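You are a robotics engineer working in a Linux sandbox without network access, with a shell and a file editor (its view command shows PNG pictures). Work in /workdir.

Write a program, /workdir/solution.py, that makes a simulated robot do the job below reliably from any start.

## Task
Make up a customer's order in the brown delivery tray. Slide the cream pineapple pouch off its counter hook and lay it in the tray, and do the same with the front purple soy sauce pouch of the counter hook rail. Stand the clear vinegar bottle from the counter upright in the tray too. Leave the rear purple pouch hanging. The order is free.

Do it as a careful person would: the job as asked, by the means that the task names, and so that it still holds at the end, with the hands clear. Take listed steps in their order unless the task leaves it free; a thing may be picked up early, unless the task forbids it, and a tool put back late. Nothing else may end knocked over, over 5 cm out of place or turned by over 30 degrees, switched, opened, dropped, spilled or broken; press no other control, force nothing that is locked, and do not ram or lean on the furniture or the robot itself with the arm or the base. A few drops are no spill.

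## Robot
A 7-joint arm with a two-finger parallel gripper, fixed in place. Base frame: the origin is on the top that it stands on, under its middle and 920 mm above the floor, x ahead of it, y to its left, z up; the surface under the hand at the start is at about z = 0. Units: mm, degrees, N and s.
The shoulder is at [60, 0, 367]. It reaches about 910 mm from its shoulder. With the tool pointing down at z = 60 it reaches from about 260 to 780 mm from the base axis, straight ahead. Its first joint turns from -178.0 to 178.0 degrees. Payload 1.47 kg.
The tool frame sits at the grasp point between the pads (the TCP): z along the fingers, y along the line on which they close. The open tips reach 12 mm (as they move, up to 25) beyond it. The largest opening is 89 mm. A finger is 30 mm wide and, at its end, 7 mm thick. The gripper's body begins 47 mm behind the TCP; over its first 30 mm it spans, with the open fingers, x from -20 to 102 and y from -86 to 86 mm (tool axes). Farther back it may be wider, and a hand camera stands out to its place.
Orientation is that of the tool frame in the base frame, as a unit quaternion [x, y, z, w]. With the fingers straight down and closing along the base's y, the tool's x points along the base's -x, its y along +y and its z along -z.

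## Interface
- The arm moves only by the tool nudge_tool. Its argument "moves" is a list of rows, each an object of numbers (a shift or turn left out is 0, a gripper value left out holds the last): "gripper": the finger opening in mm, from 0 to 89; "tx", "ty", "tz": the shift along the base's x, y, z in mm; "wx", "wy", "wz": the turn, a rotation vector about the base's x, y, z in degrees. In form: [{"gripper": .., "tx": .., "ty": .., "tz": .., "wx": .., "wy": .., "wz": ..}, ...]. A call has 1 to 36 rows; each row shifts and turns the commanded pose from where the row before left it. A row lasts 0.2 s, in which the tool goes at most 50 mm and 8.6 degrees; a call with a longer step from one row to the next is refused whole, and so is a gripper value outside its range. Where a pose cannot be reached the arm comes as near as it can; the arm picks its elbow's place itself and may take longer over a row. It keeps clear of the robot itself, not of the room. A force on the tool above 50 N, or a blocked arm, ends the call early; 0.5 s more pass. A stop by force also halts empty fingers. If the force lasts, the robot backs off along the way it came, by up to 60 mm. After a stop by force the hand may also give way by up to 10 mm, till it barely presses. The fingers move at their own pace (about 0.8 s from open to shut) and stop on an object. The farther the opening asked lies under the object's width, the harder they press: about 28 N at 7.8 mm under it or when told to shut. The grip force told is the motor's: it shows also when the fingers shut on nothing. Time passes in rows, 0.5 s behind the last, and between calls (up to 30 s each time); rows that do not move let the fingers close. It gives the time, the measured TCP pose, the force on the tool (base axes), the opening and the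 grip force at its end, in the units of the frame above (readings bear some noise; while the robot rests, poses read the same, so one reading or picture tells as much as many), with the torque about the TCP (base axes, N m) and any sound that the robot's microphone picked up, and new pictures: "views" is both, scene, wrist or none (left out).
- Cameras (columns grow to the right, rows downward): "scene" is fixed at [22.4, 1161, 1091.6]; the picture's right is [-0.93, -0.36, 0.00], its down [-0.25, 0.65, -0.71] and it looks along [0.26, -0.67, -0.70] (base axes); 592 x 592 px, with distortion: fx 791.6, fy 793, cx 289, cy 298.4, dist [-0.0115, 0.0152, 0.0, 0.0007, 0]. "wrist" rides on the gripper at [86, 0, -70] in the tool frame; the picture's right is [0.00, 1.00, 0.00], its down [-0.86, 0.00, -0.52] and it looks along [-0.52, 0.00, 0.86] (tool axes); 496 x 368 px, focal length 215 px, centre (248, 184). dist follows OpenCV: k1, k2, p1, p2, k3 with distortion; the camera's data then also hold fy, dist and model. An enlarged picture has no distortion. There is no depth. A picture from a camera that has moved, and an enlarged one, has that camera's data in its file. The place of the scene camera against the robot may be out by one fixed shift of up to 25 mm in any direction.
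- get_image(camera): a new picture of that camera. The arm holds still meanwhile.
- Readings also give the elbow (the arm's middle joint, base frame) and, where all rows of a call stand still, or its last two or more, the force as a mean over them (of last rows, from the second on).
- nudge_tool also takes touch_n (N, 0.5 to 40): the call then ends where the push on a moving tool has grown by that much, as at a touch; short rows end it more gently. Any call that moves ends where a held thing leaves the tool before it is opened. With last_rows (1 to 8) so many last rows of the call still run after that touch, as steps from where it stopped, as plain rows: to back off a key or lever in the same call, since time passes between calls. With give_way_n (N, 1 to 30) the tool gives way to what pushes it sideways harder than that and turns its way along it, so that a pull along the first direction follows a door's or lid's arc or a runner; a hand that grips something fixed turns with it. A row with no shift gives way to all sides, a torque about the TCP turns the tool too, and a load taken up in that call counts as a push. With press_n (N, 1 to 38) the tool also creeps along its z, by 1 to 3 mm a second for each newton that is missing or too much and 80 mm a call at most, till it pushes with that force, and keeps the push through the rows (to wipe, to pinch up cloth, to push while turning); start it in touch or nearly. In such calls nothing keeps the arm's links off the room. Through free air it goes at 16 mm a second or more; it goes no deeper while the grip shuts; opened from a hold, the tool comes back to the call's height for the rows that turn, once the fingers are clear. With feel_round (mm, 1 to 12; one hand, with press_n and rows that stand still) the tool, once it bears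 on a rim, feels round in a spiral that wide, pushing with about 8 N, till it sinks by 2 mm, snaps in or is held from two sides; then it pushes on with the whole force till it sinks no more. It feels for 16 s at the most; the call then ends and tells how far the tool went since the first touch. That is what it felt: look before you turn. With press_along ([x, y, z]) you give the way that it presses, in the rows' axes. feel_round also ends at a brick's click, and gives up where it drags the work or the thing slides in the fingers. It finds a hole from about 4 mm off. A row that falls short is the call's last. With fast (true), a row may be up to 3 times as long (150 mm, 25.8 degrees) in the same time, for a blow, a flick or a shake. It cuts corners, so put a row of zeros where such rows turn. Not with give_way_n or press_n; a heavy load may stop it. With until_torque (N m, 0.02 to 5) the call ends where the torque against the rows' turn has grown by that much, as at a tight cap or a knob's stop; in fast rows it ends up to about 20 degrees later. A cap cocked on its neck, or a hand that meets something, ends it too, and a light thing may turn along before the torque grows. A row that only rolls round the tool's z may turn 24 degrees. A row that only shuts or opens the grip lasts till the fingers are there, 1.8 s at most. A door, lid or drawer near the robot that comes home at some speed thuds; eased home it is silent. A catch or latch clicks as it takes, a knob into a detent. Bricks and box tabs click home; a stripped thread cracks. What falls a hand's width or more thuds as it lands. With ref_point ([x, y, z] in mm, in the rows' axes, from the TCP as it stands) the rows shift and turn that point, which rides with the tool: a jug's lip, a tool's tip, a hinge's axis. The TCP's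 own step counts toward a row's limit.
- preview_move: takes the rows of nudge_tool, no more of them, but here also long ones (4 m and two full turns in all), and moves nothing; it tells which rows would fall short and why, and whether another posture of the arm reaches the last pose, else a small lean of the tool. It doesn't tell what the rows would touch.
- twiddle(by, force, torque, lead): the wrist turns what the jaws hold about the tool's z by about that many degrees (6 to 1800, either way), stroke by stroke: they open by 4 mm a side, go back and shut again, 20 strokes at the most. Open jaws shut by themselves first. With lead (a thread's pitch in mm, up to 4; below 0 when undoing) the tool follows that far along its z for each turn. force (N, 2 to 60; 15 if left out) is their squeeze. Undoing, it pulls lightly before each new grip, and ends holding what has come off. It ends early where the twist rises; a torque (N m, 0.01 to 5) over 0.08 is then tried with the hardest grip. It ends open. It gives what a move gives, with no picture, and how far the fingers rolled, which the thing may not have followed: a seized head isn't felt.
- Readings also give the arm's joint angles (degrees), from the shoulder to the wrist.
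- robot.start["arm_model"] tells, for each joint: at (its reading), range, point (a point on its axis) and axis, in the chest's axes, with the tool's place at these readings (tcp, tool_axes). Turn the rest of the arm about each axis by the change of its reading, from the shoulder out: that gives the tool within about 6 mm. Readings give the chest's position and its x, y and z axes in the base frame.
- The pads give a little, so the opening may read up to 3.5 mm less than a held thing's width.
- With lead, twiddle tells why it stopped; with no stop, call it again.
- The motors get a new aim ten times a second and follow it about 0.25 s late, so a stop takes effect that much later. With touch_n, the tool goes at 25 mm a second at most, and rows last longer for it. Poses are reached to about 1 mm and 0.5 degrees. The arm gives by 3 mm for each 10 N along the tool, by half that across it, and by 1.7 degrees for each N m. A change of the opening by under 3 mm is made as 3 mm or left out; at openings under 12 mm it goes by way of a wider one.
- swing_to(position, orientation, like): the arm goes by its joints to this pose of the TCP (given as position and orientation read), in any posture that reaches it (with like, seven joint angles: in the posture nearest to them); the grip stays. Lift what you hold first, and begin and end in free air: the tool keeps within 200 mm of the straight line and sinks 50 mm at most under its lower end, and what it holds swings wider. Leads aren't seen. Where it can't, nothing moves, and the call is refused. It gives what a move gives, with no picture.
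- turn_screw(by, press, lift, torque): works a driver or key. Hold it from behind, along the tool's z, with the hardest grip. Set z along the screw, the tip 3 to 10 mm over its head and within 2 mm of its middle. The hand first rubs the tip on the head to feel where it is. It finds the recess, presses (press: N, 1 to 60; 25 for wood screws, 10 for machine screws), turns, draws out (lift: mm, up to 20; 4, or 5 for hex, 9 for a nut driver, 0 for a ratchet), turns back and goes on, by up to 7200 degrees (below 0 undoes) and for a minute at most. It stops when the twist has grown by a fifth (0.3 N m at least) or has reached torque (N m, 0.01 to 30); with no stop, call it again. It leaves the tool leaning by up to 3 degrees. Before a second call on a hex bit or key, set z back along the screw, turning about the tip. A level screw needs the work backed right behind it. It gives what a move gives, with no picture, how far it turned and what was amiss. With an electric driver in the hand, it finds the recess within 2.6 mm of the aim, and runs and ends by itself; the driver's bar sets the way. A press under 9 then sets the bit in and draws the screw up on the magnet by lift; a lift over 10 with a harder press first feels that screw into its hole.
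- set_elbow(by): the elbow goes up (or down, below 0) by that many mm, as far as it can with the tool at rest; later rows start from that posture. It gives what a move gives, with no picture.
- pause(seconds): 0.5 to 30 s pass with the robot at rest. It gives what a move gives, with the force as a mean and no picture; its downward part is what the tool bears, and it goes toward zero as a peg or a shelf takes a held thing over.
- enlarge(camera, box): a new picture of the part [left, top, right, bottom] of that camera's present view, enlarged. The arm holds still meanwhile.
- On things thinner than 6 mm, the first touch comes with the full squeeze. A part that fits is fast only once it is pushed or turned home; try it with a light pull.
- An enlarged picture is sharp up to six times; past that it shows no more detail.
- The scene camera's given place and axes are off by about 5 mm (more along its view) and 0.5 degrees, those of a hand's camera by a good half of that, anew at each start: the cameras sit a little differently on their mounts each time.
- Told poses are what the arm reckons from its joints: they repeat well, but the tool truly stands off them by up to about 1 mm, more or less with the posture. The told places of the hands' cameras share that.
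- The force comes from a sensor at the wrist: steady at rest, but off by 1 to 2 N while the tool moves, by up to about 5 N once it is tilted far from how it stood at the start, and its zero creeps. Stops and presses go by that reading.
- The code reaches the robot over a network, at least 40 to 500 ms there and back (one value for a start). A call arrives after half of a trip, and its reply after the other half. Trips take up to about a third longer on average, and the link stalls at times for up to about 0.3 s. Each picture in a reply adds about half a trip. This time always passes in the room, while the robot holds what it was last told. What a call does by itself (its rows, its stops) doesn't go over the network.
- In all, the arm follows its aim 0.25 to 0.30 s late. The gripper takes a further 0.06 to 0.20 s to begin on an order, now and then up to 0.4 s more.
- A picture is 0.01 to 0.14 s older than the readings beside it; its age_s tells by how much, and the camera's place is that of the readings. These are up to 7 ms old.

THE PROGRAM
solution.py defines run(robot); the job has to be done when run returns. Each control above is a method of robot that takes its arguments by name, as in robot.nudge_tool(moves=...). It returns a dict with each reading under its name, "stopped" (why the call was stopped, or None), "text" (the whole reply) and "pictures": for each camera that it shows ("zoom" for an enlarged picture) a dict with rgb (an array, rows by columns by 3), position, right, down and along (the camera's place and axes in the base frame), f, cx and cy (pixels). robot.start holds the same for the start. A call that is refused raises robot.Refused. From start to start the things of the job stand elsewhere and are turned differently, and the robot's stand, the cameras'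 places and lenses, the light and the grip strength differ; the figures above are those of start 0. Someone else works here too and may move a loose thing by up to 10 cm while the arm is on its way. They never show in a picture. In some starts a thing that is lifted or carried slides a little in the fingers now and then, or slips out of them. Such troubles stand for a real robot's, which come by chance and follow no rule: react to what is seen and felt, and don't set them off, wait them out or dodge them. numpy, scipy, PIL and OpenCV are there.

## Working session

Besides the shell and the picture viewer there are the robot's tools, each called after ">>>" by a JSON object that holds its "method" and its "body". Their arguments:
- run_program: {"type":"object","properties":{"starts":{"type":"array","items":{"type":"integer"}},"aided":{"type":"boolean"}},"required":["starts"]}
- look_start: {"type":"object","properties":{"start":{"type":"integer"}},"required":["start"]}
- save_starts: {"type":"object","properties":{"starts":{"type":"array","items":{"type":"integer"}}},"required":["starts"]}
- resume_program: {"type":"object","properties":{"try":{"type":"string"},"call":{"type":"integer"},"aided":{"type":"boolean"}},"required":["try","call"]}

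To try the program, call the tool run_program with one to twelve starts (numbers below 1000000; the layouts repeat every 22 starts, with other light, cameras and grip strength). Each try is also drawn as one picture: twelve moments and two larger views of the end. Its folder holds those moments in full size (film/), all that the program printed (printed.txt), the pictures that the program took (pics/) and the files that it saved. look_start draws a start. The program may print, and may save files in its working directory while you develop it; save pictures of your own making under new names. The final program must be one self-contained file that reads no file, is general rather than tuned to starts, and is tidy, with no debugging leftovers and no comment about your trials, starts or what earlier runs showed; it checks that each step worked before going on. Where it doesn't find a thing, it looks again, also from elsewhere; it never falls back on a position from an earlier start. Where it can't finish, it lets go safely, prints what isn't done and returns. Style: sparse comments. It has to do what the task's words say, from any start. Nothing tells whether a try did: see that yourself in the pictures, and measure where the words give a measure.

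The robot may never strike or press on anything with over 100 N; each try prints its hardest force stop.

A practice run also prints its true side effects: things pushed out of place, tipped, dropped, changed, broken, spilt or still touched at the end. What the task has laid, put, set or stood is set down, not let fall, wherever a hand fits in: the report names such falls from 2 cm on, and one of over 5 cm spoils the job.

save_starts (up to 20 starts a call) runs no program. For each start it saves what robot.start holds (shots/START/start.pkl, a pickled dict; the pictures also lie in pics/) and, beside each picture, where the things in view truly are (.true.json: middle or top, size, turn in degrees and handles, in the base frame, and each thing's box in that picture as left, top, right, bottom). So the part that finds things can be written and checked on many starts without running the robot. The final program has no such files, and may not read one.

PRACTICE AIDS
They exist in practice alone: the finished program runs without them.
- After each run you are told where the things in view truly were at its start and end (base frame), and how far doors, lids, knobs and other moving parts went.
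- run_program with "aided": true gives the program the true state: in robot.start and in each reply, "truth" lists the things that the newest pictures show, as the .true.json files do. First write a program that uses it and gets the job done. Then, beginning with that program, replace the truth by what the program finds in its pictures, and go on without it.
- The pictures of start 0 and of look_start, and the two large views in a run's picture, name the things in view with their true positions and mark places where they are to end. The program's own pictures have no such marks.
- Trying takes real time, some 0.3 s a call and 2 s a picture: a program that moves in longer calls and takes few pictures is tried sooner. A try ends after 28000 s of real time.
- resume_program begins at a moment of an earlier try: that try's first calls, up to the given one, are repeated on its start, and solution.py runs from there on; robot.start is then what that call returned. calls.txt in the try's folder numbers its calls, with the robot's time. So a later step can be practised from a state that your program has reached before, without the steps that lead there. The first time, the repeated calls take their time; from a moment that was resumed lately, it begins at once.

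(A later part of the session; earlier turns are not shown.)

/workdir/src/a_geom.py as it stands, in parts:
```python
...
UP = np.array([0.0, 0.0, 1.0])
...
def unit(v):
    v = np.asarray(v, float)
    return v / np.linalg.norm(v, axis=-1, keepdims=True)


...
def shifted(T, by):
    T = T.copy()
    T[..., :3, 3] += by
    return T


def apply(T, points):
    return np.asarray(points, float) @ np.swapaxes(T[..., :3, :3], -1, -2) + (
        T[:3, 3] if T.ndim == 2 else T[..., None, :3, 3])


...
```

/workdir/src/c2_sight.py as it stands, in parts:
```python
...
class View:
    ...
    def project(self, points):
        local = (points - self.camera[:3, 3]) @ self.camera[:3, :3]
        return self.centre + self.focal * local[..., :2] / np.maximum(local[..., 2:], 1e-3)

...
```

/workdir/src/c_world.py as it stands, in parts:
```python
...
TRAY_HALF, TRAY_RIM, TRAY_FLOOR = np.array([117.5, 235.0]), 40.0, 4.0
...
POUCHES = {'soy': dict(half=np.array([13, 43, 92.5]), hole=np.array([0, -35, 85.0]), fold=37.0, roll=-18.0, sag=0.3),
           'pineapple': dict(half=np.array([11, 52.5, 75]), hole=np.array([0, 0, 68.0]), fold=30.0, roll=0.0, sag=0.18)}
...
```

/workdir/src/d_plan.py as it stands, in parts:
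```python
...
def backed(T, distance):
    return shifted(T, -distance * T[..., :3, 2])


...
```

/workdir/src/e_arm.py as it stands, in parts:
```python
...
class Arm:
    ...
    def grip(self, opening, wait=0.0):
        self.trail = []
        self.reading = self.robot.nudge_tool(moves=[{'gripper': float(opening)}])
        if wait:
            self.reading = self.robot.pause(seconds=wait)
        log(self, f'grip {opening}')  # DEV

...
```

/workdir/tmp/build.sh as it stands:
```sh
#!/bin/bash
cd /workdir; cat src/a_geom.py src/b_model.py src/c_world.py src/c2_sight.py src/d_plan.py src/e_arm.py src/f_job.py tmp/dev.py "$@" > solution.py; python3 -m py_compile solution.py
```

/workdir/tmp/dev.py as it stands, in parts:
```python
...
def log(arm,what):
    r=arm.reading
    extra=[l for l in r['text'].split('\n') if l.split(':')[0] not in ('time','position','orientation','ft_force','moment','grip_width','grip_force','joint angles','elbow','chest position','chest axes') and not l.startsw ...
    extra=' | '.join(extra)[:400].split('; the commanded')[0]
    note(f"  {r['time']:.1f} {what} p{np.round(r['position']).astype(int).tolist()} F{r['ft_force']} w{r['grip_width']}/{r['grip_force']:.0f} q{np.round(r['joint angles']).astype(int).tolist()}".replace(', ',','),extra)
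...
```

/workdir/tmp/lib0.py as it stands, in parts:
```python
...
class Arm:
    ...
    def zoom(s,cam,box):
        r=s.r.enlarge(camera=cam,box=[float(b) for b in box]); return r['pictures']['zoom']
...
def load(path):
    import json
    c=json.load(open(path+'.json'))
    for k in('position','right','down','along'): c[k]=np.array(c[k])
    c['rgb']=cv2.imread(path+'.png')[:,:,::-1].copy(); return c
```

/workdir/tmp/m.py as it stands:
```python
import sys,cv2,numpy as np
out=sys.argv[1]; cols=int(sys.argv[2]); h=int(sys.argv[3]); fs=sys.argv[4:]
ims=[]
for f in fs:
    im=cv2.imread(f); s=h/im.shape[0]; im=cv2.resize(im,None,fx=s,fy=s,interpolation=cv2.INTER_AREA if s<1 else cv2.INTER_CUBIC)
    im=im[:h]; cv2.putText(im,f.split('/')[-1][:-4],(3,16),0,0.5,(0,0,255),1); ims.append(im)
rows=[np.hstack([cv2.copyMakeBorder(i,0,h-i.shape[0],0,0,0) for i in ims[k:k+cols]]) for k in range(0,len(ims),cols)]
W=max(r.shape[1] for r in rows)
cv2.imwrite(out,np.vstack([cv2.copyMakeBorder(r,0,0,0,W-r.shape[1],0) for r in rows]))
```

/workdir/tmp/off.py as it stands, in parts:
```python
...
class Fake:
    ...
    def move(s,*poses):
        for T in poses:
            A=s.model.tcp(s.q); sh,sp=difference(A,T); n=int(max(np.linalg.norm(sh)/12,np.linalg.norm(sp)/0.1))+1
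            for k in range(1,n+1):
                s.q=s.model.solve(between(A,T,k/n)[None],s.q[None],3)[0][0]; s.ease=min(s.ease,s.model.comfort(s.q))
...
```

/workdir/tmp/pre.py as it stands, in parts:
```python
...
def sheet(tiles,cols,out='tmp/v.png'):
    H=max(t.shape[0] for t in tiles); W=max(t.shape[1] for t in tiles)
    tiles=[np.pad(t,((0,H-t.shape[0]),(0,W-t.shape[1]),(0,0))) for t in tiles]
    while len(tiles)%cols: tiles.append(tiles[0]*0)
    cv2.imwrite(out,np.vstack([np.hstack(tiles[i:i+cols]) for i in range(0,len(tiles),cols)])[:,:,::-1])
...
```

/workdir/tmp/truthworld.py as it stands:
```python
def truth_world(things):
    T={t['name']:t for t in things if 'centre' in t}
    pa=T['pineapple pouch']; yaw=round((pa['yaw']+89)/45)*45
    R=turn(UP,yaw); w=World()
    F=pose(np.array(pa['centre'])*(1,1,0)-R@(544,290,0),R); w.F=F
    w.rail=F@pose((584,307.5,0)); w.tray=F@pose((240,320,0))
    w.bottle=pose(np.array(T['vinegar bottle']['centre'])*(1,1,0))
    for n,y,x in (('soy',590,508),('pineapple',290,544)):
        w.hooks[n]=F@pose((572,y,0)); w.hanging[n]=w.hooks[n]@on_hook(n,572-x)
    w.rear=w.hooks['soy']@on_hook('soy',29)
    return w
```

View /workdir/tmp/v.png

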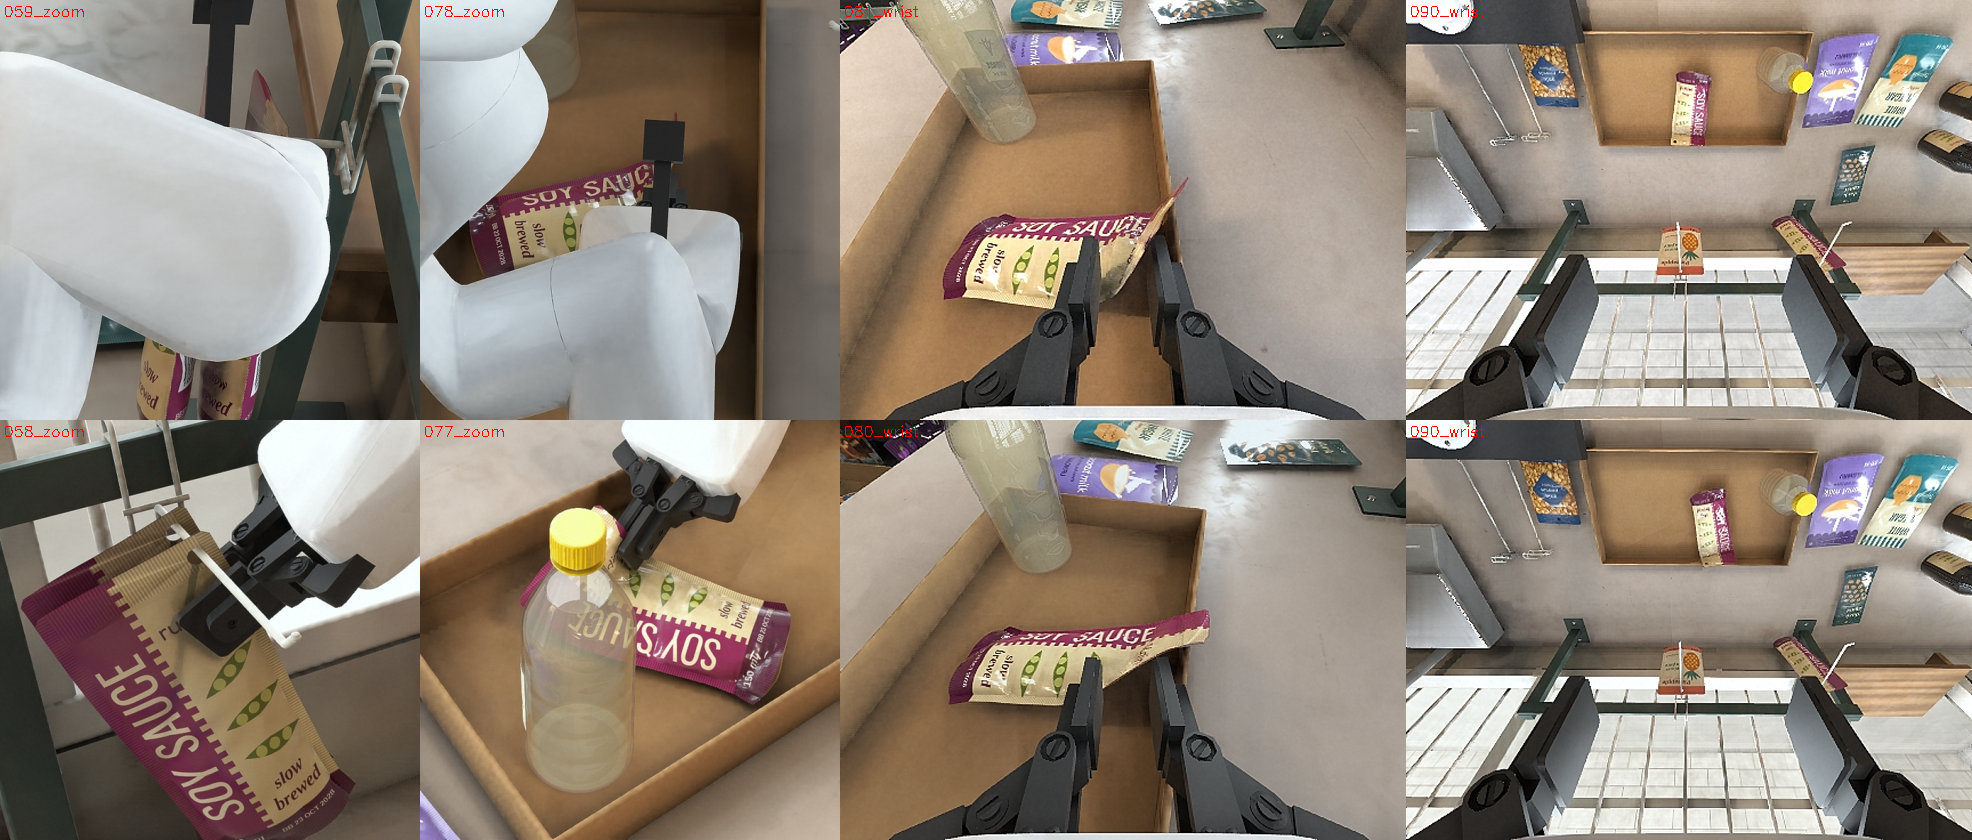

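```bash
cd /workdir && cat tmp/rel.py | head -40; cat runs/031_start125/pics/078_zoom.json | head -40 | tr -d ' \n'; echo; for s in $(seq 121 132); do echo $s $(grep -E "^flat" runs/031_start$s/log.txt | head -1 | cut -c1-60) '|' $(grep -E "^lying soy" runs/031_start$s/log.txt | head -1); done
```

```text
exec(open('tmp/pre.py').read())
tiles=[]
for d in sorted(glob.glob(f'runs/{sys.argv[1]}_start*'),key=lambda d:int(d.split('start')[1])):
    try: K=pickle.load(open(d+'/views.pkl','rb')); F=pickle.load(open(d+'/flats.pkl','rb'))
    except Exception: continue
    for k,*_ in F:
        t=cv2.resize(K[k][0]['rgb'][:330,50:446],None,fx=0.5,fy=0.5,interpolation=cv2.INTER_AREA); cv2.putText(t,d.split('start')[1],(3,14),0,0.5,(255,0,0)); tiles.append(t)
sheet(tiles,8)
{"position":[329.8,-132.5,927.0],"right":[0.9994,0.0334,0.0],"down":[0.0275,-0.8245,-0.5652],"along":[-0.0189,0.5649,-0.825],"f":2149.2,"cx":401.4,"cy":257.7,"age_s":0.11}
121 flat [242.7 512.9 17. ] 14.684497547743067 -0.9999999999999 | lying soy 0.82 [245.2 502.7 13. ] [ 2.6 -10.2 -4. ]
122 flat [242.6 508.9 17. ] 14.848056959580557 -1.0 | lying soy 0.81 [252.8 504.9 13. ] [10.2 -4. -4. ]
123 flat [436.1 94.8 17. ] -44.99174025290452 0.99999999999999 | lying soy 0.58 [373.3 69.9 13. ] [-62.8 -24.9 -4. ]
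124 flat [255.8 466.7 17. ] -0.3983717142762221 -1.0 | lying soy 0.79 [255. 460.9 13. ] [-0.9 -5.8 -4. ]
125 flat [256.4 465.3 17. ] -0.18351118348565656 -1.0 | lying soy 0.77 [292.5 412.1 13. ] [ 36. -53.2 -4. ]
126 flat [256.6 411.6 17. ] 59.35705419455125 -1.0 | lying soy 0.84 [259.3 408.4 13. ] [ 2.7 -3.1 -4. ]
127 flat [243. 494.4 17. ] 14.48501565262885 -0.99999999999999 | lying soy 0.78 [291.8 461.4 13. ] [ 48.8 -33. -4. ]
128 flat [257.1 471.3 17. ] 0.13305098510352 -0.999999999999999 | lying soy 0.74 [280.9 465. 13. ] [23.8 -6.3 -4. ]
129 flat [256.1 410.8 17. ] 59.89248370004402 -0.99999999999999 | lying soy 0.76 [253.8 419. 13. ] [-2.3 8.2 -4. ]
130 flat [443.1 100.2 17. ] -44.77365206923791 0.99999999999999 | lying soy 0.59 [373.6 83.7 13. ] [-69.5 -16.5 -4. ]
131 flat [242.3 493.7 17. ] 15.069398525771359 -0.9999999999999 | lying soy 0.83 [240. 474. 13.] [ -2.4 -19.7 -4. ]
132 flat [254.2 410.1 17. ] 59.306364562525914 -0.9999999999999 | lying soy 0.85 [255.7 416.2 13. ] [ 1.5 6.1 -4. ]
```

```bash
cd /workdir && cat tmp/pre.py; cat > tmp/ov.py <<'E'
exec(open('tmp/pre.py').read())
import json,os
from PIL import Image
tiles=[]
for s in sys.argv[2:]:
    d=f'runs/{sys.argv[1]}_start{s}'
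    K=pickle.load(open(d+'/views.pkl','rb')); F=pickle.load(open(d+'/flats.pkl','rb'))
    k,name,flat,tray=F[0]
    th,w,h=POUCHES[name]['half']
    P=apply(flat,[(0,-w,-h),(0,w,-h),(0,w,h),(0,-w,h)])
    x,y=TRAY_HALF
    Q=apply(tray,[(-x,-y,40),(x,-y,40),(x,y,40),(-x,y,40)])
    z=sorted(glob.glob(d+'/pics/*zoom.png'))[1]
    c={a:np.array(b) for a,b in json.load(open(z[:-3]+'json')).items()}
    im=np.array(Image.open(z).convert('RGB'))
    def pr(c,P):
        D=P-c['position']; zz=D@c['along']
        return np.stack([c['cx']+c['f']*(D@c['right'])/zz,c['cy']+c['f']*(D@c['down'])/zz],-1)
    cv2.polylines(im,[pr(c,P).astype(np.int32)],True,(0,255,0),1); cv2.polylines(im,[pr(c,Q).astype(np.int32)],True,(0,0,255),1)
    tiles.append(cv2.resize(im,(400,400)))
    pic,cam,g=K[k]; im=pic['rgb'].copy(); v=View(pic,g); v.camera=cam
    cv2.polylines(im,[v.project(P).astype(np.int32)],True,(0,255,0),1)
    t=cv2.resize(im[:,64:432],(400,400)); cv2.putText(t,s,(3,14),0,0.5,(255,0,0)); tiles.append(t)
sheet(tiles,4)
E
python3 tmp/ov.py 031 124 125 127 128 131 121
```

```text
import pickle,json,time,sys,glob
exec(''.join(open(f).read() for f in ('src/a_geom.py','src/b_model.py','src/c_world.py','src/c2_sight.py','src/d_plan.py','tmp/truthworld.py')))
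np.set_printoptions(precision=1,suppress=True,linewidth=170)
def loadpic(path):
    c=json.load(open(path+'.json')); c['rgb']=cv2.imread(path+'.png')[:,:,::-1].copy(); return c
def err(T,truth,half=False):
    E=np.linalg.inv(truth)@T; a=azimuth(E[:3,0])
    if half and abs(a)>90: a=(a+90)%180-90
    return np.array([E[0,3],E[1,3],a])
def shot(s):
    return pickle.load(open(f'shots/{s}/start.pkl','rb')),truth_world(json.load(open(f'shots/{s}/pics/000_scene.true.json'))['things'])
def draw_boxes(im,v,boxes,k,col=(255,0,0)):
    for T,half,r in boxes:
        P=apply(T,np.array(list(product((-1,1),repeat=3)))*half)
        for a in range(8):
            for b in (1,2,4):
                if not a&b:
                    seg=np.linspace(P[a],P[a|b],30); seg=seg[(seg-v.camera[:3,3])@v.camera[:3,2]>20]
                    if len(seg)>1: cv2.polylines(im,[(((v.project(seg)+0.5)*k-0.5)*16).astype(np.int32)],False,col,1,cv2.LINE_AA,4)
def big(pic,k): return cv2.resize(pic['rgb'],None,fx=k,fy=k,interpolation=cv2.INTER_CUBIC)
def sheet(tiles,cols,out='tmp/v.png'):
    H=max(t.shape[0] for t in tiles); W=max(t.shape[1] for t in tiles)
    tiles=[np.pad(t,((0,H-t.shape[0]),(0,W-t.shape[1]),(0,0))) for t in tiles]
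    while len(tiles)%cols: tiles.append(tiles[0]*0)
    cv2.imwrite(out,np.vstack([np.hstack(tiles[i:i+cols]) for i in range(0,len(tiles),cols)])[:,:,::-1])
def paint(pic,v,keys=('rail','tray','cap','soy','pineapple')):
    out=np.repeat(pic['rgb'].mean(2,keepdims=True)*0.35,3,2)
    for k in keys:
        c=dict(rail=(0,255,0),tray=(60,120,255),cap=(255,255,0),soy=(255,0,255),pineapple=(255,60,0),cream=(0,255,255),wire=(255,255,255))[k]
        m=v.maps[k][...,None]; out=out*(1-m)+m*c
    return out.astype(np.uint8)
def looks(s):
    pics,truth,first=pickle.load(open(f'runs/013_start{s}/looks.pkl','rb')); return pics,shot(s)[1],first
LS=(0,4,13,15,17,19,26,33)
```

View /workdir/tmp/v.png

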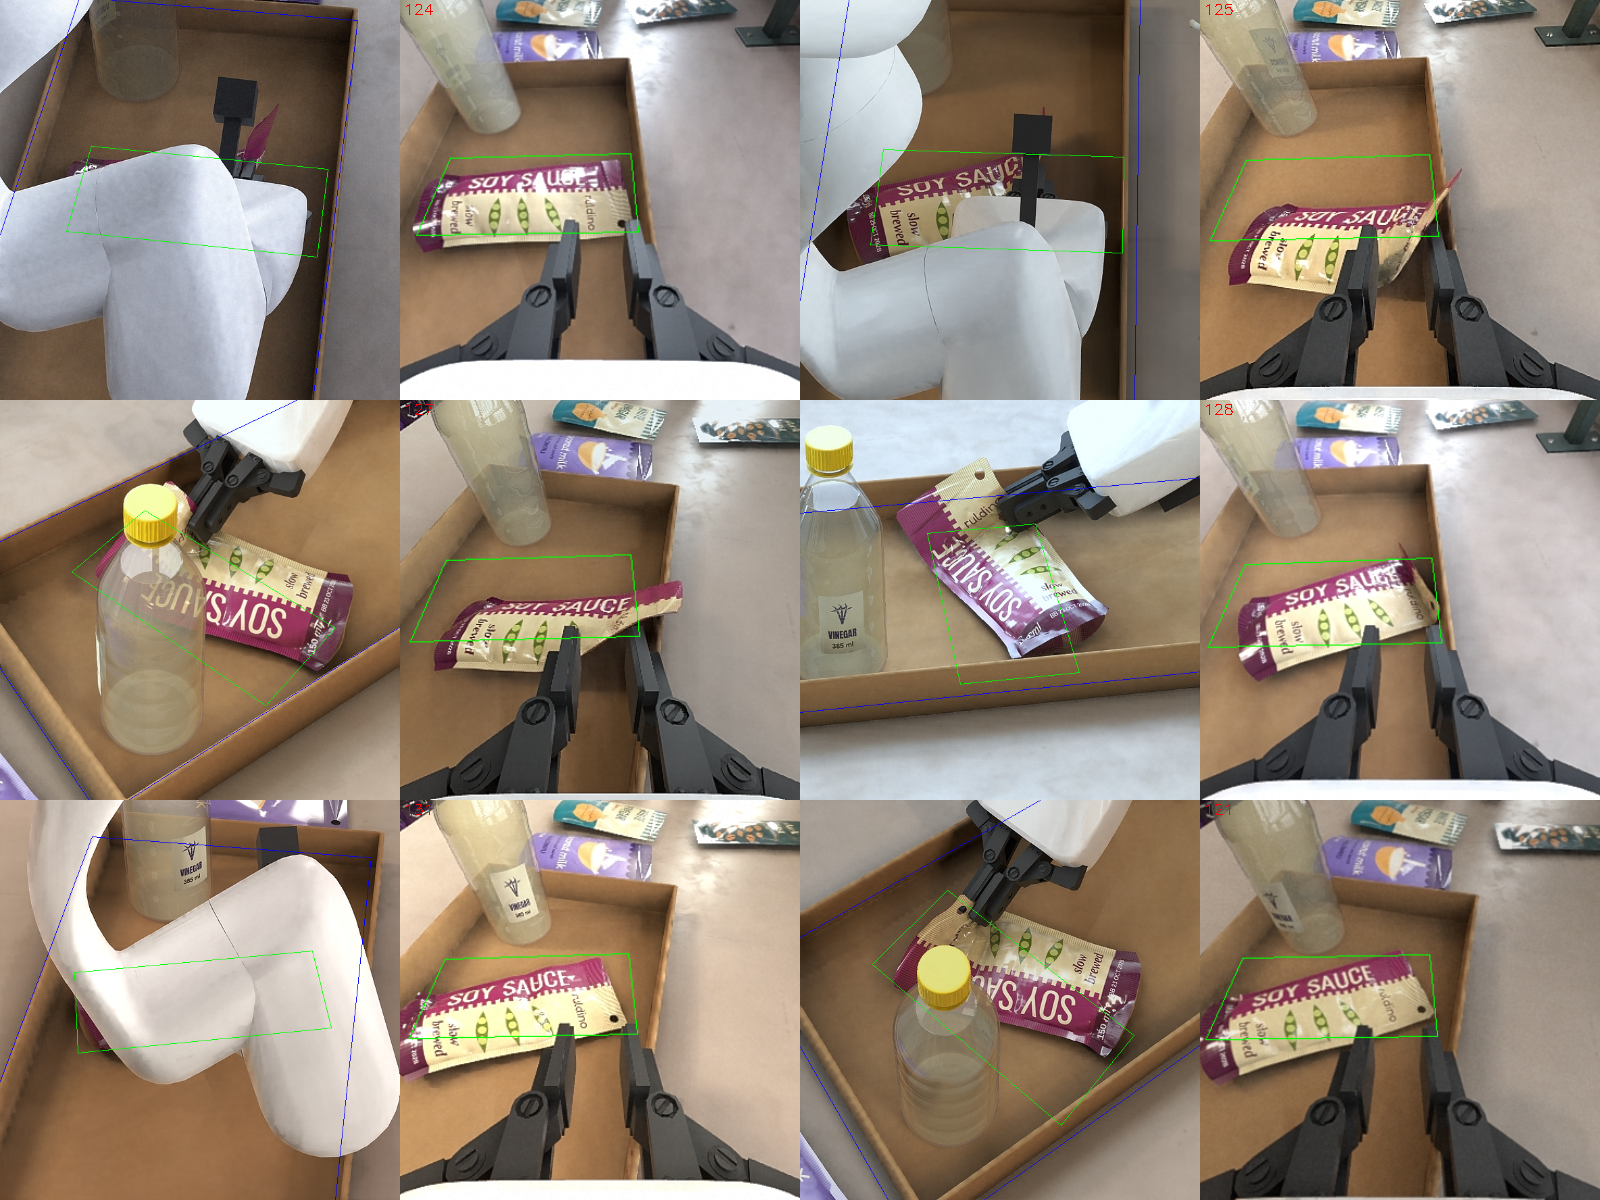

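```bash
cd /workdir && cat tmp/x_stuck.py; sed -n 70,86p runs/031_start125/calls.txt | cut -c1-150; sed -n 70,86p runs/031_start127/calls.txt | cut -c1-150; sed -n 70,86p runs/031_start128/calls.txt | cut -c1-150; ls runs | tail -30
```

```text
def run(robot):
    arm=Arm(robot); T=arm.pose
    def about(deg): return pose(T[:3,3],turn(T[:3,2],deg)@T[:3,:3])
    def film(label): robot.enlarge(camera='wrist',box=[110,70,386,346]); log(arm,'film '+label)
    arm.grip(24)
    for k in range(3):
        arm.move(backed(T,55),step=10); film('back')
        arm.grip(PINCH); film('shut')
        arm.grip(PINCH,wait=0.5)
        print(arm.width,arm.reading['grip_force'])
        if arm.reading['grip_force']<4: break
        arm.move(T,step=10)
        arm.grip(40)
        arm.move(about(25),about(-25),T,spin_step=8); film('rolled')
    arm.grip(56); arm.move(shifted(arm.pose,50*UP)); film('end')
70 122.3 s swing_to
71 124.1 s nudge_tool
72 124.3 s get_image
73 125.5 s get_image
74 130.5 s nudge_tool
75 132.6 s swing_to
76 134.2 s swing_to
77 134.4 s get_image
78 138.6 s swing_to
79 138.8 s get_image
80 142.5 s swing_to
81 145.1 s swing_to
82 145.3 s preview_move
83 148.8 s nudge_tool
84 150.2 s nudge_tool
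85 151.9 s pause
86 152.1 s enlarge
70 111.1 s swing_to
71 112.5 s swing_to
72 114.3 s nudge_tool
73 114.4 s get_image
74 115.5 s get_image
75 120.3 s nudge_tool
76 122.6 s swing_to
77 122.7 s get_image
78 126.7 s swing_to
79 126.8 s get_image
80 130.6 s swing_to
81 133.1 s swing_to
82 133.2 s preview_move
83 136.6 s nudge_tool
84 137.8 s nudge_tool
85 139.4 s pause
86 139.5 s enlarge
70 116.5 s get_image
71 117.6 s get_image
72 122.2 s nudge_tool
73 124.3 s swing_to
74 125.7 s swing_to
75 125.8 s get_image
76 129.8 s swing_to
77 130.0 s get_image
78 133.6 s swing_to
79 136.1 s swing_to
80 136.2 s preview_move
81 139.6 s nudge_tool
82 141.1 s nudge_tool
83 142.7 s pause
84 142.8 s enlarge
85 146.1 s nudge_tool
86 149.8 s nudge_tool
029_start106
029_start107
029_start108
029_start109
029_start110
029_start111
030_start102
030_start104
030_start110
030_start112
030_start113
030_start114
030_start115
030_start116
030_start117
030_start118
030_start119
030_start120
031_start121
031_start122
031_start123
031_start124
031_start125
031_start126
031_start127
031_start128
031_start129
031_start130
031_start131
031_start132
```

```bash
cd /workdir && for s in 125 127 128; do echo $s; grep -n enlarge runs/031_start$s/calls.txt; sed -n 57,63p runs/031_start$s/calls.txt; grep -A3 "^flat" runs/031_start$s/log.txt | head -4 | cut -c1-120; done
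cat > tmp/x_rel.py <<'E'
def run(robot):
    arm=Arm(robot); T=arm.pose
    along=unit(T[:3,1]*(1,1,0))*np.sign(T[0,1])
    def film(label): robot.enlarge(camera='wrist',box=[110,70,386,346]); log(arm,'film '+label)
    film('held')
    arm.grip(24); film('open')
    arm.move(shifted(T,15*along),step=8); film('b15')
    T=shifted(T,30*along)
    arm.move(backed(T,4),step=8); film('b30')
    for d in (25,47,70):
        arm.move(backed(T,d),step=8); film(str(d))
    arm.grip(0); arm.move(shifted(arm.pose,50*UP)); film('end')
E
tmp/build.sh tmp/x_rel.py
```

```text
125
48:48 80.2 s enlarge
62:62 108.4 s enlarge
86:86 152.1 s enlarge
100:100 180.0 s enlarge
57 100.4 s swing_to
58 102.3 s swing_to
59 102.5 s preview_move
60 102.7 s get_image
61 108.2 s nudge_tool
62 108.4 s enlarge
63 109.8 s nudge_tool
flat [256.4 465.3  17. ] -0.18351118348565656 -1.0
  108.2 move p[289,435,55] F[-0.3,0.3,-0.5] w1.7/24 q[87,45,-34,139,143,74,-156] 
  109.8 grip 24.0 p[289,435,55] F[-0.1,0.0,-0.2] w23.9/0 q[87,45,-34,139,143,74,-156] 
  113.2 move p[320,372,87] F[-0.5,0.3,-1.1] w23.9/0 q[83,40,-42,145,131,79,-157] 
127
48:48 73.3 s enlarge
62:62 99.0 s enlarge
86:86 139.5 s enlarge
99:99 165.4 s enlarge
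57 92.1 s swing_to
58 93.3 s swing_to
59 93.4 s preview_move
60 93.5 s get_image
61 98.8 s nudge_tool
62 99.0 s enlarge
63 100.3 s nudge_tool
flat [243.  494.4  17. ] 14.48501565262885 -0.9999999999999999
  98.8 move p[283,474,54] F[-0.1,-0.1,-0.7] w1.6/25 q[84,50,-34,128,128,77,-153] 
  100.3 grip 24.0 p[283,474,54] F[-0.1,-0.1,-0.6] w24.0/0 q[84,50,-35,128,128,77,-153] 
  103.5 move p[329,421,88] F[-0.6,0.0,-1.4] w24.0/0 q[79,45,-41,131,118,82,-153] 
128
46:46 73.6 s enlarge
60:60 100.9 s enlarge
84:84 142.8 s enlarge
97:97 168.9 s enlarge
57 95.1 s preview_move
58 95.2 s get_image
59 100.8 s nudge_tool
60 100.9 s enlarge
61 102.2 s nudge_tool
62 105.4 s nudge_tool
63 105.6 s get_image
flat [257.1 471.3  17. ] 0.13305098510352 -0.9999999999999998
  100.8 move p[292,440,54] F[0.1,-0.4,-0.7] w1.5/25 q[86,46,-33,138,143,74,-156] 
  102.2 grip 24.0 p[291,440,54] F[0.4,0.1,0.0] w24.0/0 q[86,45,-33,138,143,74,-156] 
  105.4 move p[321,379,87] F[0.0,0.2,0.4] w24.0/0 q[83,40,-42,144,132,79,-156] 
```

>>> {"method": "resume_program", "body": {"try": "031_start125", "call": 62}}

```text
start 125: the program ran to its end; ended at 121 s after 16 calls; force stops 0; side effects: none; picture: runs/032_start125/film.png
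truly, at the start (base frame, mm): soy sauce pouch middle [508.0, 697.0, 194.0], turned -89.0 degrees; delivery tray top [240.0, 420.0, 4.0], turned 0.0 degrees; pineapple pouch middle [544.0, 390.0, 216.0], turned -89.0 degrees; vinegar bottle middle [461.0, 46.0, 94.0], turned -179.0 degrees; third counter hook middle [486.0, 390.0, 294.0], turned -90.0 degrees; delivery tray middle [240.0, 420.0, 20.0], turned 0.0 degrees
truly, at the end (base frame, mm): soy sauce pouch middle [253.0, 449.0, 13.0]; delivery tray top [240.0, 420.0, 4.0], turned 0.0 degrees; pineapple pouch middle [544.0, 390.0, 216.0], turned -89.0 degrees; vinegar bottle middle [184.0, 592.0, 98.0], turned -180.0 degrees; delivery tray middle [240.0, 420.0, 20.0], turned 0.0 degrees; bottle cap middle [184.0, 592.0, 187.0], turned -180.0 degrees; third counter hook middle [486.0, 390.0, 294.0], turned -90.0 degrees; peanut bag middle [199.0, 100.0, 10.0], turned -92.0 degrees; spare hook middle [237.0, 24.0, 9.0], turned 36.0 degrees; soy sauce pouch middle [543.0, 697.0, 192.0], turned -87.0 degrees; coconut milk pouch middle [225.0, 750.0, 9.0], turned -84.0 degrees; first counter hook middle [486.0, 690.0, 294.0], turned -90.0 degrees
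```

>>> {"method": "resume_program", "body": {"try": "031_start127", "call": 62}}

```text
start 127: the program ran to its end; ended at 110 s after 16 calls; force stops 0; side effects: none; picture: runs/033_start127/film.png
truly, at the start (base frame, mm): soy sauce pouch middle [508.0, 697.0, 194.0], turned -89.0 degrees; delivery tray top [240.0, 420.0, 4.0], turned 0.0 degrees; pineapple pouch middle [544.0, 390.0, 216.0], turned -89.0 degrees; vinegar bottle middle [600.0, 207.0, 94.0], turned 143.0 degrees; third counter hook middle [486.0, 390.0, 294.0], turned -90.0 degrees; first counter hook middle [486.0, 690.0, 294.0], turned -90.0 degrees; bottle cap middle [600.0, 207.0, 183.0], turned 143.0 degrees; soy sauce pouch middle [543.0, 697.0, 192.0], turned -88.0 degrees; delivery tray middle [240.0, 420.0, 20.0], turned 0.0 degrees
truly, at the end (base frame, mm): soy sauce pouch middle [282.0, 466.0, 18.0]; delivery tray top [240.0, 420.0, 4.0], turned 0.0 degrees; pineapple pouch middle [544.0, 390.0, 216.0], turned -89.0 degrees; vinegar bottle middle [188.0, 591.0, 98.0], turned 142.0 degrees; delivery tray middle [240.0, 420.0, 20.0], turned 0.0 degrees; bottle cap middle [188.0, 591.0, 187.0], turned 142.0 degrees; third counter hook middle [486.0, 390.0, 294.0], turned -90.0 degrees; soy sauce pouch middle [543.0, 697.0, 192.0], turned -88.0 degrees; coconut milk pouch middle [225.0, 750.0, 9.0], turned -84.0 degrees; peanut bag middle [199.0, 100.0, 10.0], turned -92.0 degrees; first counter hook middle [486.0, 690.0, 294.0], turned -90.0 degrees; spare hook middle [237.0, 24.0, 9.0], turned 36.0 degrees
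```

>>> {"method": "resume_program", "body": {"try": "031_start128", "call": 60}}

```text
start 128: the program ran to its end; ended at 113 s after 16 calls; force stops 0; side effects: none; picture: runs/034_start128/film.png
truly, at the start (base frame, mm): soy sauce pouch middle [508.0, 697.0, 194.0], turned -89.0 degrees; delivery tray top [240.0, 420.0, 4.0], turned 0.0 degrees; pineapple pouch middle [544.0, 390.0, 216.0], turned -89.0 degrees; vinegar bottle middle [530.0, 164.0, 94.0], turned -88.0 degrees; third counter hook middle [486.0, 390.0, 294.0], turned -90.0 degrees; bottle cap middle [530.0, 164.0, 183.0], turned -88.0 degrees
truly, at the end (base frame, mm): soy sauce pouch middle [274.0, 458.0, 18.0]; delivery tray top [240.0, 420.0, 4.0], turned 0.0 degrees; pineapple pouch middle [544.0, 390.0, 216.0], turned -89.0 degrees; vinegar bottle middle [185.0, 599.0, 98.0], turned -88.0 degrees; delivery tray middle [240.0, 420.0, 20.0], turned 0.0 degrees; bottle cap middle [185.0, 599.0, 187.0], turned -88.0 degrees; third counter hook middle [486.0, 390.0, 294.0], turned -90.0 degrees; peanut bag middle [199.0, 100.0, 10.0], turned -92.0 degrees; spare hook middle [237.0, 24.0, 9.0], turned 36.0 degrees; soy sauce pouch middle [543.0, 697.0, 192.0], turned -88.0 degrees; coconut milk pouch middle [225.0, 750.0, 9.0], turned -84.0 degrees; first counter hook middle [486.0, 690.0, 294.0], turned -90.0 degrees
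```

```bash
cd /workdir && python3 tmp/m.py tmp/v.png 8 240 $(ls runs/032_start125/pics/*zoom.png | tail -8) $(ls runs/033_start127/pics/*zoom.png | tail -8) $(ls runs/034_start128/pics/*zoom.png | tail -8)
```

```text
(no output)
```

View /workdir/tmp/v.png

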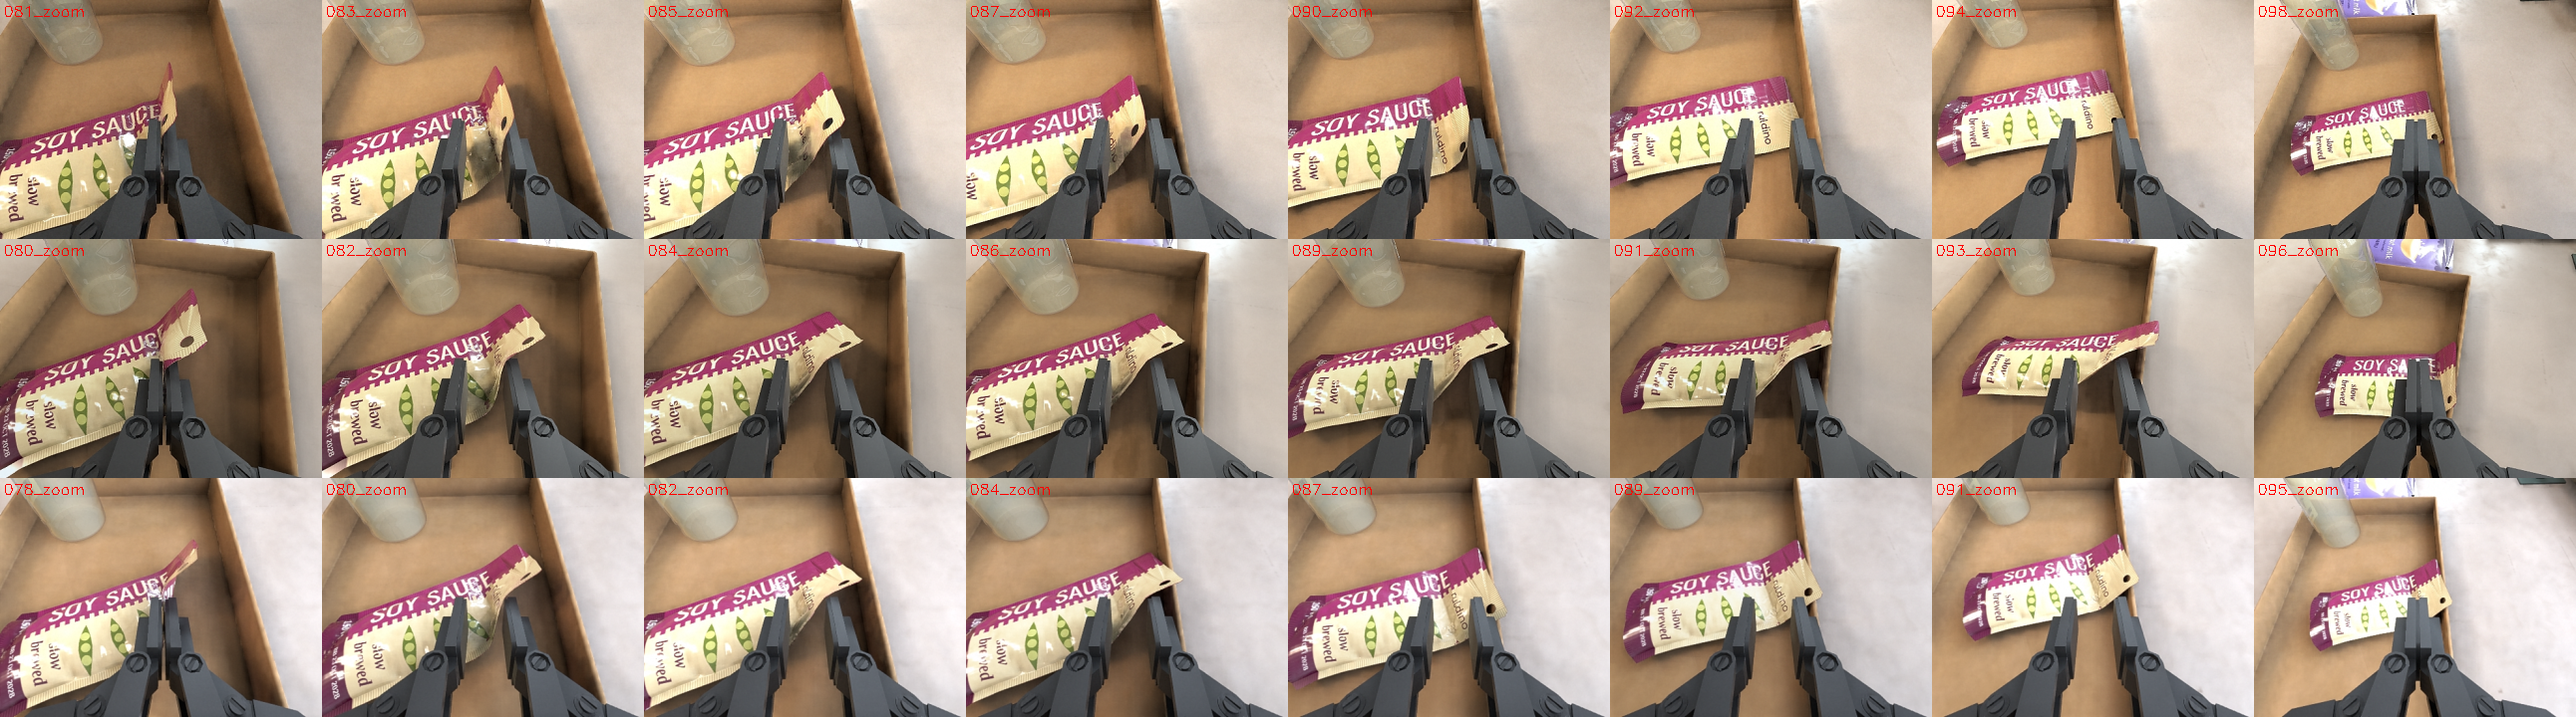

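```bash
cd /workdir && cat > tmp/x_rel.py <<'E'
def run(robot):
    arm=Arm(robot); T=arm.pose
    along=unit(T[:3,1]*(1,1,0))*np.sign(T[0,1])
    def film(label): robot.enlarge(camera='wrist',box=[110,70,386,346]); log(arm,'film '+label)
    arm.grip(24); film('open')
    for d in (15,30,45,60):
        arm.move(backed(shifted(T,d*UP),0.4*d),step=8); film(str(d))
    arm.move(backed(shifted(T,60*UP),50),step=8); film('back')
    arm.grip(0); film('shut'); arm.move(shifted(arm.pose,50*UP)); film('end')
E
tmp/build.sh tmp/x_rel.py
```

```text
(no output)
```

>>> {"method": "resume_program", "body": {"try": "031_start125", "call": 62}}

```text
start 125: the program ran to its end; ended at 122 s after 16 calls; force stops 0; side effects: none; picture: runs/035_start125/film.png
truly, at the start (base frame, mm): soy sauce pouch middle [508.0, 697.0, 194.0], turned -89.0 degrees; delivery tray top [240.0, 420.0, 4.0], turned 0.0 degrees; pineapple pouch middle [544.0, 390.0, 216.0], turned -89.0 degrees; vinegar bottle middle [461.0, 46.0, 94.0], turned -179.0 degrees; third counter hook middle [486.0, 390.0, 294.0], turned -90.0 degrees; delivery tray middle [240.0, 420.0, 20.0], turned 0.0 degrees
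truly, at the end (base frame, mm): soy sauce pouch middle [287.0, 427.0, 18.0]; delivery tray top [240.0, 420.0, 4.0], turned 0.0 degrees; pineapple pouch middle [544.0, 390.0, 216.0], turned -89.0 degrees; vinegar bottle middle [184.0, 592.0, 98.0], turned -180.0 degrees; delivery tray middle [240.0, 420.0, 20.0], turned 0.0 degrees; bottle cap middle [184.0, 592.0, 187.0], turned -180.0 degrees; third counter hook middle [486.0, 390.0, 294.0], turned -90.0 degrees; peanut bag middle [199.0, 100.0, 10.0], turned -92.0 degrees; soy sauce pouch middle [543.0, 697.0, 192.0], turned -87.0 degrees; first counter hook middle [486.0, 690.0, 294.0], turned -90.0 degrees; spare hook middle [237.0, 24.0, 9.0], turned 36.0 degrees; coconut milk pouch middle [225.0, 750.0, 9.0], turned -84.0 degrees
```

>>> {"method": "resume_program", "body": {"try": "031_start127", "call": 62}}

```text
start 127: the program ran to its end; ended at 110 s after 16 calls; force stops 0; side effects: none; picture: runs/036_start127/film.png
truly, at the start (base frame, mm): soy sauce pouch middle [508.0, 697.0, 194.0], turned -89.0 degrees; delivery tray top [240.0, 420.0, 4.0], turned 0.0 degrees; pineapple pouch middle [544.0, 390.0, 216.0], turned -89.0 degrees; vinegar bottle middle [600.0, 207.0, 94.0], turned 143.0 degrees; third counter hook middle [486.0, 390.0, 294.0], turned -90.0 degrees; first counter hook middle [486.0, 690.0, 294.0], turned -90.0 degrees; bottle cap middle [600.0, 207.0, 183.0], turned 143.0 degrees; soy sauce pouch middle [543.0, 697.0, 192.0], turned -88.0 degrees; delivery tray middle [240.0, 420.0, 20.0], turned 0.0 degrees
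truly, at the end (base frame, mm): soy sauce pouch middle [246.0, 487.0, 13.0]; delivery tray top [240.0, 420.0, 4.0], turned 0.0 degrees; pineapple pouch middle [544.0, 390.0, 216.0], turned -89.0 degrees; vinegar bottle middle [188.0, 591.0, 98.0], turned 142.0 degrees; delivery tray middle [240.0, 420.0, 20.0], turned 0.0 degrees; bottle cap middle [188.0, 591.0, 187.0], turned 142.0 degrees; third counter hook middle [486.0, 390.0, 294.0], turned -90.0 degrees; soy sauce pouch middle [543.0, 697.0, 192.0], turned -88.0 degrees; first counter hook middle [486.0, 690.0, 294.0], turned -90.0 degrees; coconut milk pouch middle [225.0, 750.0, 9.0], turned -84.0 degrees; peanut bag middle [199.0, 100.0, 10.0], turned -92.0 degrees; spare hook middle [237.0, 24.0, 9.0], turned 36.0 degrees
```

>>> {"method": "resume_program", "body": {"try": "031_start128", "call": 60}}

```text
start 128: the program ran to its end; ended at 113 s after 16 calls; force stops 0; side effects: none; picture: runs/037_start128/film.png
truly, at the start (base frame, mm): soy sauce pouch middle [508.0, 697.0, 194.0], turned -89.0 degrees; delivery tray top [240.0, 420.0, 4.0], turned 0.0 degrees; pineapple pouch middle [544.0, 390.0, 216.0], turned -89.0 degrees; vinegar bottle middle [530.0, 164.0, 94.0], turned -88.0 degrees; third counter hook middle [486.0, 390.0, 294.0], turned -90.0 degrees; bottle cap middle [530.0, 164.0, 183.0], turned -88.0 degrees
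truly, at the end (base frame, mm): soy sauce pouch middle [258.0, 467.0, 13.0]; delivery tray top [240.0, 420.0, 4.0], turned 0.0 degrees; pineapple pouch middle [544.0, 390.0, 216.0], turned -89.0 degrees; vinegar bottle middle [185.0, 599.0, 98.0], turned -88.0 degrees; delivery tray middle [240.0, 420.0, 20.0], turned 0.0 degrees; bottle cap middle [185.0, 599.0, 187.0], turned -88.0 degrees; third counter hook middle [486.0, 390.0, 294.0], turned -90.0 degrees; peanut bag middle [199.0, 100.0, 10.0], turned -92.0 degrees; soy sauce pouch middle [543.0, 697.0, 192.0], turned -88.0 degrees; first counter hook middle [486.0, 690.0, 294.0], turned -90.0 degrees; coconut milk pouch middle [225.0, 750.0, 9.0], turned -84.0 degrees; spare hook middle [237.0, 24.0, 9.0], turned 36.0 degrees
```

```bash
cd /workdir && python3 tmp/m.py tmp/v.png 8 230 $(for r in $(ls -d runs/0* | tail -3); do ls $r/pics/*zoom.png | tail -8; done)
```

```text
(no output)
```

View /workdir/tmp/v.png

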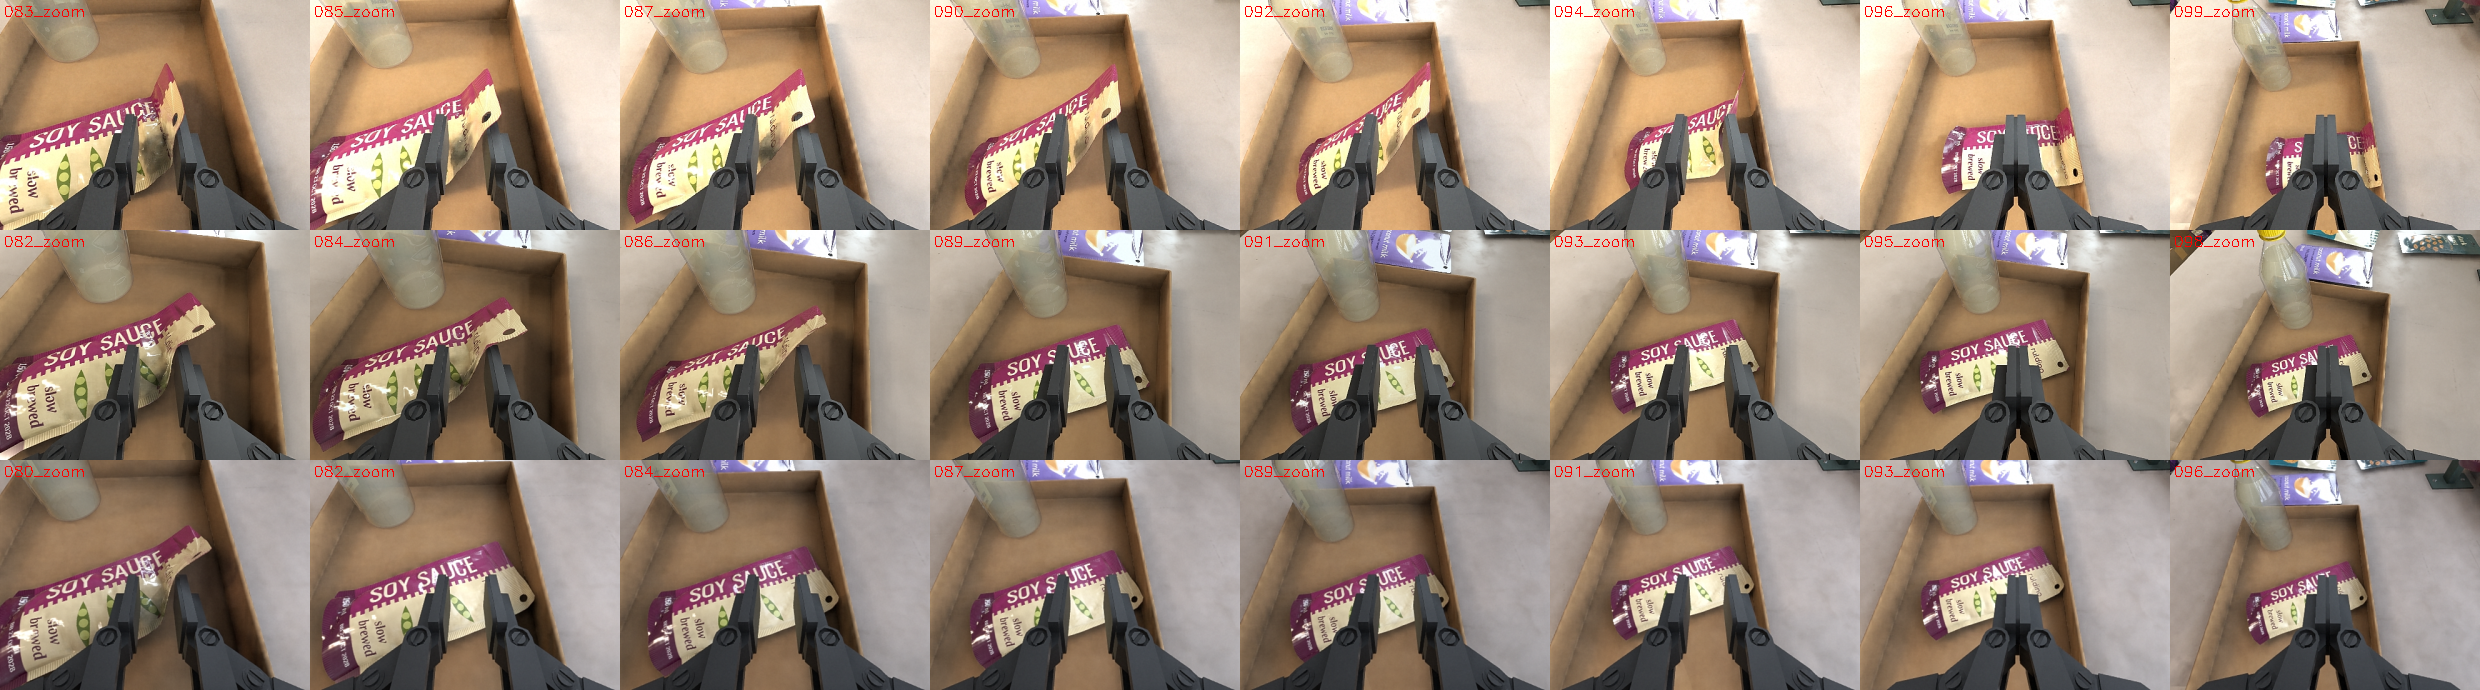

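```bash
cd /workdir && cat > tmp/x_rel.py <<'E'
def run(robot):
    arm=Arm(robot); T=arm.pose
    along=unit(T[:3,1]*(1,1,0))*np.sign(T[0,1])
    def film(label): robot.enlarge(camera='wrist',box=[110,70,386,346]); log(arm,'film '+label)
    arm.grip(24); film('open')
    arm.move(backed(T,70),step=40); film('back')
    arm.grip(0); film('shut'); arm.move(shifted(arm.pose,50*UP)); film('end')
E
tmp/build.sh tmp/x_rel.py
```

```text
(no output)
```

>>> {"method": "resume_program", "body": {"try": "031_start125", "call": 62}}

```text
start 125: the program ran to its end; ended at 115 s after 8 calls; force stops 0; side effects: none; picture: runs/038_start125/film.png
truly, at the start (base frame, mm): soy sauce pouch middle [508.0, 697.0, 194.0], turned -89.0 degrees; delivery tray top [240.0, 420.0, 4.0], turned 0.0 degrees; pineapple pouch middle [544.0, 390.0, 216.0], turned -89.0 degrees; vinegar bottle middle [461.0, 46.0, 94.0], turned -179.0 degrees; third counter hook middle [486.0, 390.0, 294.0], turned -90.0 degrees; delivery tray middle [240.0, 420.0, 20.0], turned 0.0 degrees
truly, at the end (base frame, mm): soy sauce pouch middle [235.0, 448.0, 13.0]; delivery tray top [240.0, 420.0, 4.0], turned 0.0 degrees; pineapple pouch middle [544.0, 390.0, 216.0], turned -89.0 degrees; vinegar bottle middle [184.0, 592.0, 98.0], turned -180.0 degrees; delivery tray middle [240.0, 420.0, 20.0], turned 0.0 degrees; bottle cap middle [184.0, 592.0, 187.0], turned -180.0 degrees; third counter hook middle [486.0, 390.0, 294.0], turned -90.0 degrees; peanut bag middle [199.0, 100.0, 10.0], turned -92.0 degrees; spare hook middle [237.0, 24.0, 9.0], turned 36.0 degrees; coconut milk pouch middle [225.0, 750.0, 9.0], turned -84.0 degrees; soy sauce pouch middle [543.0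, 697.0, 192.0], turned -87.0 degrees; first counter hook middle [486.0, 690.0, 294.0], turned -90.0 degrees
```

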